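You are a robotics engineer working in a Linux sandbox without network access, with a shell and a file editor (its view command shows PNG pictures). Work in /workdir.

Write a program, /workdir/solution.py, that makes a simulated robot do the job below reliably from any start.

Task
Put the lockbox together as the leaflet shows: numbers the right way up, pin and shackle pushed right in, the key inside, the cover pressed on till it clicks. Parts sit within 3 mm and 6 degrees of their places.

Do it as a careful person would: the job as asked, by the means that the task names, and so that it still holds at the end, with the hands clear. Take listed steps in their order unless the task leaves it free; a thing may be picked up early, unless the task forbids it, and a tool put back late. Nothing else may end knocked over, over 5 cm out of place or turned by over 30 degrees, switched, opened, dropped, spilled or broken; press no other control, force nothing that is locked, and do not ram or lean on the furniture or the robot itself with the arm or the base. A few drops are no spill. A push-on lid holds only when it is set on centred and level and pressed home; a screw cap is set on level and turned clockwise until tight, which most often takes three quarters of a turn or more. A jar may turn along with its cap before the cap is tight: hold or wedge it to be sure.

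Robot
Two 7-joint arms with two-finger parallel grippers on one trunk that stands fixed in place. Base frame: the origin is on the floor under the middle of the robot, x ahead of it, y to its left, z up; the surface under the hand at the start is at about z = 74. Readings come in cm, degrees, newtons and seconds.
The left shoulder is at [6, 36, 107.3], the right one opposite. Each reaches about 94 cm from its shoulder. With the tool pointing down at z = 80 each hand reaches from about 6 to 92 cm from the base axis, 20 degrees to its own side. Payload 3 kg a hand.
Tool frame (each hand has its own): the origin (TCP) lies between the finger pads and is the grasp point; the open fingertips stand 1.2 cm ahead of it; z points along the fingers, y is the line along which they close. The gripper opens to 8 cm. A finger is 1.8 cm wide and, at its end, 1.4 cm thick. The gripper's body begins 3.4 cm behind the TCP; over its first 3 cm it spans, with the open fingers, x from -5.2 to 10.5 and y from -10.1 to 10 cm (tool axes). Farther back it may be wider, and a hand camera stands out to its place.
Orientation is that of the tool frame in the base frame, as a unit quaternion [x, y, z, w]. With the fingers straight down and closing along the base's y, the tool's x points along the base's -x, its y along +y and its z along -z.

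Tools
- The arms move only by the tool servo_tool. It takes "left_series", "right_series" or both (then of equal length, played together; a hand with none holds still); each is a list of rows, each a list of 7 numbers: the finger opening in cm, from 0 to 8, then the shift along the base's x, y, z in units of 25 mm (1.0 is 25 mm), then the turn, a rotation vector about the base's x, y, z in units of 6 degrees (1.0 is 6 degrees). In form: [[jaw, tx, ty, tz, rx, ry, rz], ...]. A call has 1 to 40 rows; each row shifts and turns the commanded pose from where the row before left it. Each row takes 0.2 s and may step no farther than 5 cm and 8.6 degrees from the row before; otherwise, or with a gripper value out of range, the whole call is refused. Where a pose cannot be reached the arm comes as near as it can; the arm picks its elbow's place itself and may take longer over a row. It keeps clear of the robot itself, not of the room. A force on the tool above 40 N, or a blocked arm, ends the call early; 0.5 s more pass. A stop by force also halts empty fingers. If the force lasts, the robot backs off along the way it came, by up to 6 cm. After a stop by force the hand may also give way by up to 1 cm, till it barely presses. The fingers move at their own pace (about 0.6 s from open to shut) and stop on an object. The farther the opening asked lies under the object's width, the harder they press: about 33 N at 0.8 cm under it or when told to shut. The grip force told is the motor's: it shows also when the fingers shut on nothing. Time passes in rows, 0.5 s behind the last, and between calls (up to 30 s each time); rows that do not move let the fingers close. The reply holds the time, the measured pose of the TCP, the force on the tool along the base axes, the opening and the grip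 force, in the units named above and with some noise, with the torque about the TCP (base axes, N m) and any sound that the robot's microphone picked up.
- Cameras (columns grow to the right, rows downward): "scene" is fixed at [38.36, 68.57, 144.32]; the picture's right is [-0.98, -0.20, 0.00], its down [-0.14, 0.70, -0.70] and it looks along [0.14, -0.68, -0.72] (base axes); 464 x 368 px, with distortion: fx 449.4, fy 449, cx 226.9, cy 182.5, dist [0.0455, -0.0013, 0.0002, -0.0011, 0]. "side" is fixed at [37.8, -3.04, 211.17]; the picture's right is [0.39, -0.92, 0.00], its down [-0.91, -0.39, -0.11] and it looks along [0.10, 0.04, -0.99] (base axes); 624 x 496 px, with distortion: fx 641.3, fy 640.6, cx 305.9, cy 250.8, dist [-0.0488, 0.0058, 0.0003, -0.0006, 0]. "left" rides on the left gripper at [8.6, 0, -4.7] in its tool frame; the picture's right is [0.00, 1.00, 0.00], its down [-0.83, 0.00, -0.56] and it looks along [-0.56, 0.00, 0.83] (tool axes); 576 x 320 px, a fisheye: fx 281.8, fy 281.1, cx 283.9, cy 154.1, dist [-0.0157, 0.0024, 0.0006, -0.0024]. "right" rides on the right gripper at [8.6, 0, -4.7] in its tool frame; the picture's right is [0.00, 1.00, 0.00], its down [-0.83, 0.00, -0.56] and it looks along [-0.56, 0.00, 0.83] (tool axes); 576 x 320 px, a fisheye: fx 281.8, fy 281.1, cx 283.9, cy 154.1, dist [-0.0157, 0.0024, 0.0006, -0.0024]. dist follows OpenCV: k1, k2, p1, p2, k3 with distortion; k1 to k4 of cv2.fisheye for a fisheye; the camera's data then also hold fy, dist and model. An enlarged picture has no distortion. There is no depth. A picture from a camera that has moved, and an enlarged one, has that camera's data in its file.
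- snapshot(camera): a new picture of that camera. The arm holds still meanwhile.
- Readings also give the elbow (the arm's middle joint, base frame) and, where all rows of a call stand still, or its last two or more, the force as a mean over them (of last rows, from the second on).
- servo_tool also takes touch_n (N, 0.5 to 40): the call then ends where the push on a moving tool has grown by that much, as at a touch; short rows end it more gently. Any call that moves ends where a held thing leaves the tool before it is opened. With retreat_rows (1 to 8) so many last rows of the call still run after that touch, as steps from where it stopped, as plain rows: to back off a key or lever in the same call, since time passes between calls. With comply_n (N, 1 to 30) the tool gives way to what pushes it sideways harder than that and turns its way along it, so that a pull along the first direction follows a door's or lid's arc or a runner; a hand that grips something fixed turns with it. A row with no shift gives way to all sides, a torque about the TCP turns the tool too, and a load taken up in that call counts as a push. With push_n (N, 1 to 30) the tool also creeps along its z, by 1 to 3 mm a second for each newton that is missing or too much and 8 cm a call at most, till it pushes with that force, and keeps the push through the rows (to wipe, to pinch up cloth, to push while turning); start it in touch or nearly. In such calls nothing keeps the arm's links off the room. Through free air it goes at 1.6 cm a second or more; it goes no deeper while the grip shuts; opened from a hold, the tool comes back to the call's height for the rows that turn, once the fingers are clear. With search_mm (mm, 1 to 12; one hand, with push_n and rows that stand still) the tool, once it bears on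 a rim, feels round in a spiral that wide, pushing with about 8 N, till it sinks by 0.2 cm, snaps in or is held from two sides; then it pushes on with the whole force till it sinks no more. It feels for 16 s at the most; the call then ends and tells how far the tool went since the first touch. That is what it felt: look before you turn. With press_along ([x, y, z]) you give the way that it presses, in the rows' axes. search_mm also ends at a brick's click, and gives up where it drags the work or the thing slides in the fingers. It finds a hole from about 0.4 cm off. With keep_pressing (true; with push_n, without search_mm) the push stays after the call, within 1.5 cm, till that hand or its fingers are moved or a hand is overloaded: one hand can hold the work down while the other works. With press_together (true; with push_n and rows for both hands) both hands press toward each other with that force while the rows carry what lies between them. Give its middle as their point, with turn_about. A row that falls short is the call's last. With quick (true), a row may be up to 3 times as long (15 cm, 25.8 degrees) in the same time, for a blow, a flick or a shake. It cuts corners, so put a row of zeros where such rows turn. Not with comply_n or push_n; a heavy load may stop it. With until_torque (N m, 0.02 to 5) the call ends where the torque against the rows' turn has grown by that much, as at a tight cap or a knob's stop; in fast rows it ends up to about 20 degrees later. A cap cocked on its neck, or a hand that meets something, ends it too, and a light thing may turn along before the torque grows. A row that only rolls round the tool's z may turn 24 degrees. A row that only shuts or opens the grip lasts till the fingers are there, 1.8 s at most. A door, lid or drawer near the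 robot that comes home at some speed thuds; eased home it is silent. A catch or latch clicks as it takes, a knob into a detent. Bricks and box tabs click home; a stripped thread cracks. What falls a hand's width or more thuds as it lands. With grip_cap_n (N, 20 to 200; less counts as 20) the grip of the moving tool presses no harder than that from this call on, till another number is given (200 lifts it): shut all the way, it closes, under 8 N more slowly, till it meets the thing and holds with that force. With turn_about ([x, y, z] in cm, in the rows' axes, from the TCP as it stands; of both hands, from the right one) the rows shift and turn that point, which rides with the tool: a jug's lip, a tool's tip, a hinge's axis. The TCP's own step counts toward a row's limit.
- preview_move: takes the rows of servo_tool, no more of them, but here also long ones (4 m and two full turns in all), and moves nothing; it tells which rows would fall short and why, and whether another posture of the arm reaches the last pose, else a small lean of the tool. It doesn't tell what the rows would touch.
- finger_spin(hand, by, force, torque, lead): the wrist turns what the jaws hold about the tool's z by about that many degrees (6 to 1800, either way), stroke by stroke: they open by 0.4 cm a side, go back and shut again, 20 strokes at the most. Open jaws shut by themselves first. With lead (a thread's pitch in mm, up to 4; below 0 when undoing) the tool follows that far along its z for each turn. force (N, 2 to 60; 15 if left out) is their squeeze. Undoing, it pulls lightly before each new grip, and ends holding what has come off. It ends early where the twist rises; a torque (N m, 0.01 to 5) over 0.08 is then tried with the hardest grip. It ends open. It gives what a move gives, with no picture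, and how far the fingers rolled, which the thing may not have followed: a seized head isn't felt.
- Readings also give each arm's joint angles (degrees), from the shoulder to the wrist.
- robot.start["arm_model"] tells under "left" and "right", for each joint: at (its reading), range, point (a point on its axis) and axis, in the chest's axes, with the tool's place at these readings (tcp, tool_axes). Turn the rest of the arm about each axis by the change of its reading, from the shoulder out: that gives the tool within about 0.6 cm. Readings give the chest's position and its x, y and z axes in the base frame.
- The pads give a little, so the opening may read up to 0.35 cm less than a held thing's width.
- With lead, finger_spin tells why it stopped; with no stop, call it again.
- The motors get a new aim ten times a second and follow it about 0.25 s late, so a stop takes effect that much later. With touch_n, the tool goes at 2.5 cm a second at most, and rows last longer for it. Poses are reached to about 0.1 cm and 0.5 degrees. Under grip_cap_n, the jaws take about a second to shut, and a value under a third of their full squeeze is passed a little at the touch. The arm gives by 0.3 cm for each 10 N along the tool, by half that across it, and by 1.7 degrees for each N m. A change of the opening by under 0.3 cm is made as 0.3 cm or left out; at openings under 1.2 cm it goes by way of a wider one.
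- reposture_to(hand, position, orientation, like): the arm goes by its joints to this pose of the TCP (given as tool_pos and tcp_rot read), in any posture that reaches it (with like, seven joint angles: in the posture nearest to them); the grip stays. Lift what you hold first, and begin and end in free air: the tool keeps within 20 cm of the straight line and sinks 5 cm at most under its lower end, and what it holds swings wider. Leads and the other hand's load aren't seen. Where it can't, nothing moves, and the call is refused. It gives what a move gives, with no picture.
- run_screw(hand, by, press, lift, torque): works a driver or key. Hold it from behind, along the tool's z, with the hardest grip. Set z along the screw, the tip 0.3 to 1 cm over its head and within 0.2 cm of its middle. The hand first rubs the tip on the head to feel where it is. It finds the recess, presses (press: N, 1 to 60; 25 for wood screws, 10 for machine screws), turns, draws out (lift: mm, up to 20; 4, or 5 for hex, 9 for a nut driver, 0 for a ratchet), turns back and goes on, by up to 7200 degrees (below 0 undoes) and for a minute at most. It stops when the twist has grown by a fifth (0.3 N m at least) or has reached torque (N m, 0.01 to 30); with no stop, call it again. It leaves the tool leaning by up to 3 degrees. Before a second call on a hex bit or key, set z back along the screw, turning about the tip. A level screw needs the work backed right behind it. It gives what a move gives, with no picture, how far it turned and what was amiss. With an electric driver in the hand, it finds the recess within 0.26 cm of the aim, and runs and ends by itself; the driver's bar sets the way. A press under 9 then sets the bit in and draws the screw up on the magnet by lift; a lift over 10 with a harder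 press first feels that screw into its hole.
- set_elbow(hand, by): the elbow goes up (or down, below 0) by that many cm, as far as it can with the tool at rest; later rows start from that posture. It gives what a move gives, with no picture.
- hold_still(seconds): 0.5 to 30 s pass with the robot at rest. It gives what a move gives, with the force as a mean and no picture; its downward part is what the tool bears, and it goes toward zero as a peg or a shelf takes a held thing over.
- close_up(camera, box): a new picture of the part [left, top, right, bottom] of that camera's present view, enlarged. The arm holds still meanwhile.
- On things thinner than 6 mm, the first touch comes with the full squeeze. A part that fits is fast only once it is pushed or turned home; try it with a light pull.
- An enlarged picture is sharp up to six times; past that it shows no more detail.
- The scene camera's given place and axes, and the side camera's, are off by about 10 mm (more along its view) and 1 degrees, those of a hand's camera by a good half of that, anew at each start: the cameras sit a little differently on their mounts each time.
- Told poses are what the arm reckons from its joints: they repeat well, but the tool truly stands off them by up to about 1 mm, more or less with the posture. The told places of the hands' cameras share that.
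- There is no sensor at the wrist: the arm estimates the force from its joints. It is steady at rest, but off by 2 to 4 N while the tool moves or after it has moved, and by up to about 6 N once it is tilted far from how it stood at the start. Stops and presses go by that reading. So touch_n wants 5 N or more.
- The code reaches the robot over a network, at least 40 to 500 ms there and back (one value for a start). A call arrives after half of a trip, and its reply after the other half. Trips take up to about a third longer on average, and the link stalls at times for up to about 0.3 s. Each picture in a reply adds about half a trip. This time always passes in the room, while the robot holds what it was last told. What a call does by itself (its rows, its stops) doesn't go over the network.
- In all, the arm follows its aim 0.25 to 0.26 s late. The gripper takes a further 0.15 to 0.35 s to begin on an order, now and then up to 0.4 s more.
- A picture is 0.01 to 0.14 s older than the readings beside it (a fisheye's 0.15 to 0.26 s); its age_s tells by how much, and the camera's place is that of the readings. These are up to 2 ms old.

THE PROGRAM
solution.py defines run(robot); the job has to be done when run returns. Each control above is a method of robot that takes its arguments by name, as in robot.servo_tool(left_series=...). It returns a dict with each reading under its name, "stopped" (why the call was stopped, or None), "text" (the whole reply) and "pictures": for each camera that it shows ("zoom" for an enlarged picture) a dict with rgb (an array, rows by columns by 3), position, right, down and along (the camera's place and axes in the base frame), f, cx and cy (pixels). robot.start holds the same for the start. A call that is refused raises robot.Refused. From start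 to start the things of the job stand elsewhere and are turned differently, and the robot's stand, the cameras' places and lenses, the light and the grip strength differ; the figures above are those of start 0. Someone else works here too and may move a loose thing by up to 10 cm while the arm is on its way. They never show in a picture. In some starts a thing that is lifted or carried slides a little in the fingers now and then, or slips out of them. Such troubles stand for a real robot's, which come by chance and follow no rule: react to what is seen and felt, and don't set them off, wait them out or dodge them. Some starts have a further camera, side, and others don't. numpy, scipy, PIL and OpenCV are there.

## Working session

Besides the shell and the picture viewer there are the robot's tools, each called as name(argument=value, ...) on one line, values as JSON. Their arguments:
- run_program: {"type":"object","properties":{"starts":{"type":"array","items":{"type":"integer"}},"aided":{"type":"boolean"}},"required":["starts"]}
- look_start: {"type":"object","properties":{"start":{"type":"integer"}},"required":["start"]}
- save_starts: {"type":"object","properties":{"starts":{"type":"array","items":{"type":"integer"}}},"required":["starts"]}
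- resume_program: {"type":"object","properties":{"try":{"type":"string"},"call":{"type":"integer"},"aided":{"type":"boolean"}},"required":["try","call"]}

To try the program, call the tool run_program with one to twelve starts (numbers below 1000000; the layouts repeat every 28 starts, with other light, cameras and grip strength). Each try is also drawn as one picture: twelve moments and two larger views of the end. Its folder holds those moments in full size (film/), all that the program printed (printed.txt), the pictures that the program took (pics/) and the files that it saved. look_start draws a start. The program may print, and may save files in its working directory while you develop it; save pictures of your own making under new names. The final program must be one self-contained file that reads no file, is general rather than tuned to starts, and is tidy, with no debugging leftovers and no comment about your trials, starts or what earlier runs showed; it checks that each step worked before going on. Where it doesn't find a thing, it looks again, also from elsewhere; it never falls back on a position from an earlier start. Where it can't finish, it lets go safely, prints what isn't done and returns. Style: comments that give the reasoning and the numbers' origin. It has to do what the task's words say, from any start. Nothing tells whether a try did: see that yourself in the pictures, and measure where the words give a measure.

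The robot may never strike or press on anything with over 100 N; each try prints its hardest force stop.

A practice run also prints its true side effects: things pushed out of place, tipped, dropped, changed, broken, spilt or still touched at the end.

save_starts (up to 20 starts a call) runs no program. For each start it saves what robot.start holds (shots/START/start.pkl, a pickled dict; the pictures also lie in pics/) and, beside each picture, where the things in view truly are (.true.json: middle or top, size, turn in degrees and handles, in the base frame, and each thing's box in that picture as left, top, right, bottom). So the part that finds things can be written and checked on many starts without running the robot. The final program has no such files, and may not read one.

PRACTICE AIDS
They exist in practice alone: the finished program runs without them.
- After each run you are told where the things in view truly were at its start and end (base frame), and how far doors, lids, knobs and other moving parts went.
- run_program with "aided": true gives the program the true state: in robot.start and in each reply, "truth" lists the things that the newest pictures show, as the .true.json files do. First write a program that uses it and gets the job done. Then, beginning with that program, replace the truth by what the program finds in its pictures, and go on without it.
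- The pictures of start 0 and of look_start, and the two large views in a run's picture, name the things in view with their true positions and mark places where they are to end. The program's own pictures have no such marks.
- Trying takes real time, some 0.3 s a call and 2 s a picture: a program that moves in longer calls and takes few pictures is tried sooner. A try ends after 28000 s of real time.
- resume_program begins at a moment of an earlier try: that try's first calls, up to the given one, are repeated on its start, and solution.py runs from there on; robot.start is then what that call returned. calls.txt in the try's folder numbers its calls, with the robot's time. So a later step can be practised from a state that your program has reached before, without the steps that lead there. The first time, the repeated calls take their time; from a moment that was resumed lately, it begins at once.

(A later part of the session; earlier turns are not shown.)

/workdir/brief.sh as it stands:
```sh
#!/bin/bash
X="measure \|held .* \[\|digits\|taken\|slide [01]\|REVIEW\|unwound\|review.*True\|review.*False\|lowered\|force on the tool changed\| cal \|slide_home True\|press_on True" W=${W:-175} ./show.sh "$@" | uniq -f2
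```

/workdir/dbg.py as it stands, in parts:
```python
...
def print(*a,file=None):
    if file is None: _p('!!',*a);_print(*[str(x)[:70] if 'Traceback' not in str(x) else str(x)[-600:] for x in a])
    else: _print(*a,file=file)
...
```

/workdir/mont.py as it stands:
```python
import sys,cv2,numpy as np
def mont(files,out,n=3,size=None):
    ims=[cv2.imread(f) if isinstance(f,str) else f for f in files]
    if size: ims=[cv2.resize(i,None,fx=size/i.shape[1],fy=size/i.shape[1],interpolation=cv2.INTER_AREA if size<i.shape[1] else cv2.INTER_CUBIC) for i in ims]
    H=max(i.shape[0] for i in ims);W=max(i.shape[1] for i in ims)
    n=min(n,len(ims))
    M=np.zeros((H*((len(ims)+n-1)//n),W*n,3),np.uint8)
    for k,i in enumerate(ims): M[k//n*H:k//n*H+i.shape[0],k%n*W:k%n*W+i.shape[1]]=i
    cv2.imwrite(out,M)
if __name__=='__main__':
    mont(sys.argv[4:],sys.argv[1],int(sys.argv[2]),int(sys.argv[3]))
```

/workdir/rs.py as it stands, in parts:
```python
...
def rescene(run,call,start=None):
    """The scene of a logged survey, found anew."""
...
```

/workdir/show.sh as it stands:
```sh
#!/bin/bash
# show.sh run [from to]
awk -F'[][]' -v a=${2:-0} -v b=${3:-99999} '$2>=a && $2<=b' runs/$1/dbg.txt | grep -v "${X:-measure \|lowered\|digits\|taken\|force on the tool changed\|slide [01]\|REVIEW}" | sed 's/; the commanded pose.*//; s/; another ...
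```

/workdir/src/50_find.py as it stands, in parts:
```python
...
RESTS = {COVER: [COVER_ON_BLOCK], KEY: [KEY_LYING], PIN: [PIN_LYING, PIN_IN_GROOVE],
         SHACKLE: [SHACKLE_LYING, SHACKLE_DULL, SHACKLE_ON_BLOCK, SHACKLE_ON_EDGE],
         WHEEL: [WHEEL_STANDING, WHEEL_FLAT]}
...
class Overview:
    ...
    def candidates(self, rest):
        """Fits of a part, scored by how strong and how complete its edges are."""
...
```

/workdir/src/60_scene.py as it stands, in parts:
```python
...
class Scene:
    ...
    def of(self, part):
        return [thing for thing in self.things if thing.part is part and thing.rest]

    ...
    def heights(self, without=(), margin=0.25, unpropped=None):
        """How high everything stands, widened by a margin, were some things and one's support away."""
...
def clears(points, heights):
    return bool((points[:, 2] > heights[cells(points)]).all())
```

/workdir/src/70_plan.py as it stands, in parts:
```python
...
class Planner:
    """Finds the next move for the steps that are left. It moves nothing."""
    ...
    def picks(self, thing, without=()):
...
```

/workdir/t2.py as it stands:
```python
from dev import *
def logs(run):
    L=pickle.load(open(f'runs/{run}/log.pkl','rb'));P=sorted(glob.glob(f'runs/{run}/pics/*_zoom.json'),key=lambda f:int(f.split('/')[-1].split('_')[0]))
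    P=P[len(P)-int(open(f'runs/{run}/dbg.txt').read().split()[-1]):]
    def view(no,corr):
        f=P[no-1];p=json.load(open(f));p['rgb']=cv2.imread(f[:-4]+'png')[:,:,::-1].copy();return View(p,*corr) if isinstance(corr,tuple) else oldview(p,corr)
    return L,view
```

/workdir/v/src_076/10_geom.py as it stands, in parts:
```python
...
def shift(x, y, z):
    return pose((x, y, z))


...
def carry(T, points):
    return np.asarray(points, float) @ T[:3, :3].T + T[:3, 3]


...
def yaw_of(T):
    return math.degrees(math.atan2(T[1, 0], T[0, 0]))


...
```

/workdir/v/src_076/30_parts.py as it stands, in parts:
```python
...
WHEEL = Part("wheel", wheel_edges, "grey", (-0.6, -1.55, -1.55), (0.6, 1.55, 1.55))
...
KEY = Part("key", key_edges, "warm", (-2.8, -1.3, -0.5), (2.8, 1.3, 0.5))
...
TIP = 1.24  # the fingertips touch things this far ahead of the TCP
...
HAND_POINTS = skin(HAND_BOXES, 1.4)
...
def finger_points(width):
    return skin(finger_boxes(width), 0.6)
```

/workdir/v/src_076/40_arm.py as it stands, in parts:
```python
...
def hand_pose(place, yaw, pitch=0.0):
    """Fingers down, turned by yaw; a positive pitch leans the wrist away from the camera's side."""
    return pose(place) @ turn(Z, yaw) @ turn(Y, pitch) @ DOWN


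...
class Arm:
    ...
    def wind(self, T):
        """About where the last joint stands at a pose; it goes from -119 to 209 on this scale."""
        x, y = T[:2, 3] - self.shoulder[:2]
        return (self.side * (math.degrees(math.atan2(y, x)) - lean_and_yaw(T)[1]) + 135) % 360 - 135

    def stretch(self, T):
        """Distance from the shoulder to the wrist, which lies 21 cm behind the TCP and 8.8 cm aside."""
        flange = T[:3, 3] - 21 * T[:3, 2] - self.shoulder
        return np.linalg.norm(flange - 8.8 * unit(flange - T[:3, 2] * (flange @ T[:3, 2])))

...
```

```bash
cd /workdir; for r in 081_start1179 081_start1190 081_start1197 081_start1200; do echo == $r; grep "STRESS\|FALLEN" runs/$r/dbg.txt | awk '/STRESS/{n=0;print;next} n++<3' | grep -v "result ok1\|FALLEN pin" | cut -c1-110; done
```

```text
== 081_start1179
[100] 140s STRESS dropped [66.42 -8.65 74.8 ] -3.4650563561586827
[188] 257s STRESS the right hand has lost what it held
[370] 512s STRESS dropped [ 61.12 -18.64  74.8 ] 32.00504181700244
[450] 618s   FALLEN wheel 0.91 3 [ 58.68 -19.61  74.47] [89.  1.] off [ 0.13  0.09 -0.11]
[496] 698s STRESS dropped [67.47 32.15 75.2 ] 90.87097345252512
[586] 817s   FALLEN wheel 0.81 3 [66.34 -5.68 75.42] [-1. -0.] off [ 0.04  0.1  -0.11]
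[687] 959s   FALLEN wheel 1.00 3 [66.33 -4.65 75.44] [-1.  0.] off [ 0.08  0.18 -0.09]
[702] 982s STRESS result ok2
[789] 1102s STRESS dropped [80.21 38.51 75.2 ] -103.10224158537895
[862] 1192s   FALLEN key 0.79 3 [80.13 38.76 74.54] [1. 3.] off [-0.01  0.06  0.06]
[1007] 1381s STRESS result ok3
[1015] 1391s STRESS dropped [79.61 29.83 75.2 ] 95.89789351636892
[1373] 1816s   FALLEN key 0.67 3 [86.93 33.86 74.59] [-0. -1.] off [-0.2  -0.18  0.11]
[1429] 1883s STRESS result FAIL7
[1504] 1975s STRESS dropped [80.37 31.84 75.2 ] 33.226101770692544
[1581] 2078s STRESS dropped [80.49 37.63 75.2 ] -115.86890516413943
== 081_start1190
[105] 138s STRESS dropped [ 64.1  -12.97  74.8 ] 33.103179821962094
[268] 353s STRESS result ok2
[275] 366s STRESS dropped [ 75.46 -24.06  74.8 ] -179.24560425997845
[602] 770s STRESS result ok4
[716] 922s STRESS dropped [89.43 18.12 75.2 ] 70.82652337869597
[790] 1019s   FALLEN wheel 0.58 3 [89.84 19.91 75.25] [90.  0.] off [-0.4  -0.34  0.66]
[878] 1136s   FALLEN wheel 0.54 3 [89.86 19.87 75.29] [88.  1.] off [-0.38 -0.18  0.7 ]
[964] 1251s   FALLEN wheel 0.57 3 [89.82 19.9  75.26] [90. -0.] off [-0.33 -0.1   0.67]
[3237] 4283s STRESS result FAIL30
[3337] 4410s STRESS dropped [77.78 22.69 75.2 ] 137.948077083019
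[3427] 4522s   FALLEN key 0.14 3 [76.9  24.99 76.25] [42. 15.] off [-0.88 -0.28  1.76]
[3578] 4706s   FALLEN key 0.20 3 [76.7  25.19 75.94] [43.  8.] off [-0.89 -0.25  1.45]
[3654] 4799s   FALLEN key 0.19 3 [75.05 22.87 75.99] [40.  9.] off [-0.19  0.82  1.5 ]
[4483] 5770s STRESS result FAIL17
[4575] 5891s STRESS dropped [84.19 15.83 75.2 ] 55.61081942672011
[4655] 5998s STRESS dropped [79.7  23.87 75.2 ] -110.64009438226759
== 081_start1197
[94] 164s STRESS dropped [ 81.44 -19.38  74.9 ] -134.79697655835017
[167] 282s STRESS dropped [ 65.58 -34.42  74.8 ] 100.44460498027385
[350] 588s STRESS dropped [ 69.26 -19.03  74.8 ] -156.4046677259123
[440] 735s   FALLEN wheel 0.91 3 [ 69.36 -19.03  75.55] [-0. -0.] off [0.14 0.08 0.01]
[508] 848s STRESS result ok2
[513] 858s STRESS dropped [ 59.56 -25.76  74.8 ] 89.42296360825233
[581] 958s   FALLEN wheel 0.76 3 [ 59.8  -22.08  74.63] [85. -4.] off [0.03 0.03 0.04]
[710] 1200s STRESS result ok2
[812] 1373s STRESS dropped [67.02 13.94 75.2 ] -111.68453167349266
[948] 1576s STRESS result ok2
[952] 1586s STRESS dropped [63.51 20.91 75.2 ] -109.03438098693327
[1019] 1684s   FALLEN key 0.22 3 [61.89 22.47 76.62] [39. -3.] off [-0.26  0.33  2.13]
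[1089] 1788s   FALLEN key 0.21 3 [63.2  24.53 74.09] [-30.  41.] off [-0.9  -0.71 -0.4 ]
[1157] 1891s   FALLEN key 0.20 3 [64.31 24.51 75.99] [ 43. -25.] off [ 0.06 -0.45  1.5 ]
[2420] 3815s STRESS result FAIL22
[2512] 3964s STRESS dropped [76.63 19.71 75.2 ] 160.40965606235318
[2610] 4121s STRESS dropped [69.22 12.9  75.2 ] 163.11315977907574
== 081_start1200
[101] 141s STRESS dropped [ 76.87 -13.15  74.9 ] 125.32334335447547
[218] 297s STRESS dropped [ 66.88 -17.91  74.8 ] 9.73286217534358
[404] 536s STRESS dropped [ 78.84 -13.96  74.9 ] 128.68585225069307
[472] 622s   FALLEN wheel 0.84 3 [74.5   8.55 75.53] [-0. -1.] off [-0.05 -0.06 -0.  ]
[550] 721s   FALLEN wheel 0.71 3 [74.55  8.55 75.63] [-0.  0.] off [ 0.09 -0.02  0.1 ]
[620] 808s   FALLEN wheel 0.20 3 [74.42  9.32 75.26] [53. 31.] off [0.67 0.78 0.68]
[2825] 3490s STRESS result FAIL32
[2901] 3577s STRESS dropped [71.35 11.47 75.2 ] -95.56590160733381
[2961] 3642s   FALLEN key 0.41 3 [72.69 10.54 76.84] [-11.  13.] off [-0.68  0.79  2.36]
[3040] 3732s   FALLEN key 0.81 3 [71.6  11.93 76.94] [  0. -11.] off [-0.68  0.25  2.46]
[3090] 3819s STRESS result ok2
[3096] 3832s STRESS dropped [74.43  9.49 75.2 ] -147.84739959621174
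[3171] 3923s   FALLEN key 0.30 3 [74.3   6.73 73.74] [-39. -19.] off [-0.39 -0.71 -0.74]
[3240] 4009s   FALLEN key 0.23 3 [73.15  8.23 74.26] [-23.  38.] off [-0.81 -0.3  -0.22]
[3310] 4089s   FALLEN key 0.23 3 [73.94  6.51 74.18] [-49.  -8.] off [-0.55  0.98 -0.3 ]
[4907] 5926s STRESS result FAIL27
[4989] 6022s STRESS dropped [68.27 16.07 75.2 ] 123.95057194436204
[5088] 6145s STRESS dropped [80.38 11.44 75.2 ] -98.96815574768969
```

```bash
cd /workdir/runs; python3 ../mont.py /workdir/v/m.png 4 320 081_start1179/n1373_fallen.jpg 081_start1190/n790_fallen.jpg 081_start1190/n3427_fallen.jpg 081_start1197/n1019_fallen.jpg 081_start1200/n2961_fallen.jpg 081_start1200/n3171_fallen.jpg 081_start1200/n3240_fallen.jpg 081_start1200/n620_fallen.jpg; cd ..; ./brief.sh 081_start1179 1015 1430 | grep "PLAN\|!!" | cut -c1-130; ./brief.sh 081_start1190 790 1100 | grep "PLAN\|!!" | cut -c1-130; ./brief.sh 081_start1200 404 760 | grep "PLAN\|!!\|SURVEY" | sed 's/\(shackle\|cover\|key\|pin\)([^)]*)//g' | cut -c1-130
```

```text
[1066] 1446s PLAN key : none
[1066] 1446s !! there is no way to get at the key; looking again
[1118] 1505s PLAN key : none
[1118] 1505s !! there is no way to get at the key; looking again
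[1194] 1598s PLAN key : none
[1194] 1598s !! there is no way to get at the key; looking again
[1251] 1663s PLAN key : none
[1251] 1663s !! there is no way to get at the key; looking again
[1373] 1816s PLAN key : none
[1373] 1816s !! there is no way to get at the key; looking again
[1425] 1873s !! the key is nowhere that a hand could take it
[790] 1019s PLAN wheel 1 : wheel at [89.8 19.9] -165, left arm, cost 6.6 (grip 6 lean 36) -> [48. 12.] -165
[802] 1035s !! the fingers were stopped on their way to the wheel; looking again
[878] 1136s PLAN wheel 1 : wheel at [89.9 19.9] -143, left arm, cost 8.1 (grip 6 lean 37) -> [48. 12.] -158
[890] 1152s !! the fingers were stopped on their way to the wheel; looking again
[964] 1251s PLAN wheel 1 : wheel at [89.8 19.9] 173, left arm, cost 9.6 (grip 6 lean 36) -> [48. 12.] -156
[975] 1266s !! the fingers were stopped on their way to the wheel; looking again
[1055] 1371s PLAN wheel 1 : wheel at [89.8 19.9] -149, left arm, cost 11.1 (grip 6 lean 36) -> [48. 12.] -164
[1067] 1387s !! the fingers were stopped on their way to the wheel; looking again
[472] 622s SURVEY case(54.7 1.9 129) wheel(78.8 -27.2 170) wheel(74.5 8.5 6) wheel(79.8 26.3 2)
[472] 622s PLAN wheel 1 : wheel at [79.8 26.3] 2, left arm, cost 1.6 (grip 1 lean 48) -> [48. 14.] 47
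[477] 632s !! the wheel isn't where it was seen; looking again
[550] 721s SURVEY case(54.8 2.0 129) wheel(78.8 -27.2 170) wheel(74.6 8.6 6) wheel(90.8 -11.5 84)
[550] 721s PLAN wheel 1 : none
[550] 721s !! there is no way to get at the wheel 1; looking again
[620] 808s !! the wheel isn't where it was seen; looking again
[685] 884s !! the wheel isn't where it was seen; looking again
```

View /workdir/v/m.png

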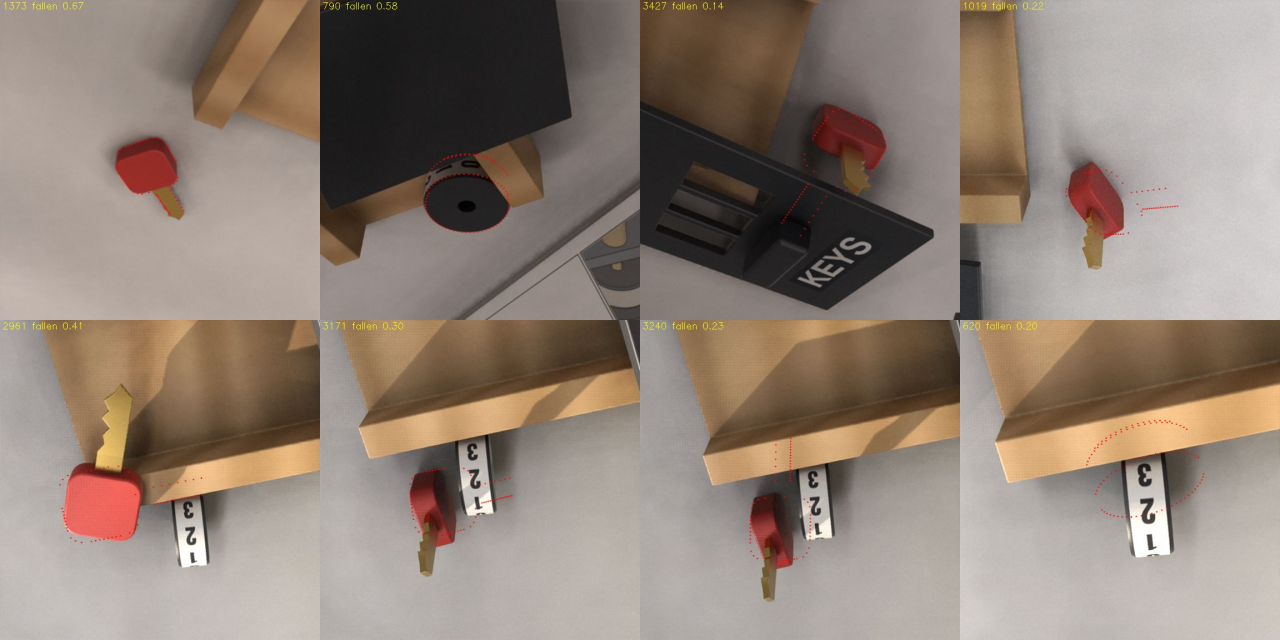

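```bash
cd /workdir; grep "FALLEN wheel" runs/081_start1200/dbg.txt | sed -n '3,14p' | cut -c1-100; cat > t99.py <<'E'
from rs import *
for run,call,part,near in (('081_start1179',1066,KEY,(87,32)),('081_start1200',550,WHEEL,(91,-11))):
    sc,arms,todo,views=rescene(run,call);th=min(sc.of(part),key=lambda t:math.dist(t.T[:2,3],near));P=Planner(arms,sc,todo,[])
    h,b=sc.heights(),sc.heights([th]);print(th.T[:3,3],yaw_of(th.T),len(P.picks(th)))
    for arm in arms:
      for yaw in ((0,180) if part is KEY else (0,180,90,-90)):
        for lean in (-36,-24,24,36,48):
            rise = TIP * (math.cos(math.radians(lean)) - 1) + 0.9 * abs(math.sin(math.radians(lean)))
            T=th.T@(shift(-1.56,0,1.15) if part is KEY else shift(0,0,.65))@hand_pose((0,0,rise),yaw,lean)
            if arm.stretch(T)<72: print(arm.name,yaw,lean,'stretch %.1f wind %d'%(arm.stretch(T),arm.wind(T)),'hand',clears(carry(T,HAND_POINTS),h),'fingers',clears(carry(T,finger_points(3.6 if part is KEY else 2.2)),b))
run='081_start1200';sc,arms,todo,views=rescene(run,620)
for rest in RESTS[WHEEL]:
    print([('%.2f'%s,T[:2,3].round(1)) for o in Scene(views,None,shift(25,0,74),sc.table).overviews for T,s in o.candidates(rest) if math.dist(T[:2,3],(74.5,8.5))<3])
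E
OMP_NUM_THREADS=1 python3 t99.py
```

```text
[620] 808s   FALLEN wheel 0.20 3 [74.42  9.32 75.26] [53. 31.] off [0.67 0.78 0.68]
[685] 884s   FALLEN wheel 0.27 3 [ 80.37 -19.38  75.02] [10.  6.] off [-2.19 -1.41 -0.51]
[757] 976s   FALLEN wheel 0.50 3 [74.57  8.52 75.3 ] [ 3. -1.] off [ 0.03 -0.06 -0.23]
[772] 998s   FALLEN wheel 0.23 3 [ 75.32 -19.84  76.29] [-23.   2.] off [-1.34  1.34  0.76]
[846] 1088s   FALLEN wheel 0.41 3 [74.61  8.35 75.09] [ 5. -1.] off [ 0.07 -0.18 -0.44]
[912] 1165s   FALLEN wheel 0.34 3 [ 76.87 -19.06  76.01] [10.  0.] off [-1.8   1.27  0.48]
[983] 1242s   FALLEN wheel 0.29 3 [47.81 -7.81 75.02] [4. 0.] off [ 2.91 -2.92 -0.51]
[1055] 1325s   FALLEN wheel 0.35 3 [79.32 22.96 75.64] [13.  5.] off [-0.99 -0.56  0.11]
[1121] 1401s   FALLEN wheel 0.34 3 [ 78.8  -15.19  76.05] [14. -0.] off [0.26 0.02 0.52]
[1200] 1502s   FALLEN wheel 0.47 3 [ 75.12 -19.32  74.61] [ 8. -0.] off [ 0.16  0.97 -0.92]
[1289] 1613s   FALLEN wheel 0.38 3 [ 80.16 -16.19  77.29] [11.  0.] off [3.21 3.01 1.76]
[1376] 1721s   FALLEN wheel 0.32 3 [ 79.08 -15.32  76.13] [16.  0.] off [-2.07  1.21  0.6 ]
case(78.1 6.7 -64) cover(69.8 28.2 -1) key(87.1 34.0 72) pin(68.9 -7.2 -177) shackle(82.4 -12.5 -117) wheel(66.4 -4.6 -2) wheel(72.7 17.2 90) wheel(71.0 -25.6 94)
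[87.069 33.963 74.479] 72.73468822666676 0
left 0 -36 stretch 71.2 wind -75 hand False fingers False
left 0 -24 stretch 71.3 wind -75 hand True fingers True
left 180 24 stretch 71.3 wind 104 hand True fingers True
left 180 36 stretch 71.2 wind 104 hand True fingers False
left 180 48 stretch 71.5 wind 104 hand False fingers False
case(54.8 2.0 129) cover(80.2 20.2 -159) key(77.0 -3.1 -46) pin(45.8 -5.9 130) shackle(79.4 -18.2 -116) wheel(78.8 -27.2 170) wheel(74.5 8.6 8) wheel(90.8 -11.5 84)
[ 90.784 -11.52   75.53 ] 84.91883347277 0
right 90 36 stretch 71.8 wind 158 hand True fingers False
right 90 48 stretch 70.9 wind 158 hand True fingers False
right -90 -36 stretch 71.8 wind -21 hand False fingers FalseTraceback (most recent call last):
  File "/workdir/t99.py", line 11, in <module>
    run='081_start1200';sc,arms,todo,views=rescene(run,620)
                                           ~~~~~~~^^^^^^^^^
  File "/workdir/rs.py", line 5, in rescene
    L,view=logs(run);S=[e for e in L if e['kind']=='survey'];e=[e for e in S if e['call']==call][0]
                                                               ~~~~~~~~~~~~~~~~~~~~~~~~~~~~~~~~~^^^
IndexError: list index out of range
```

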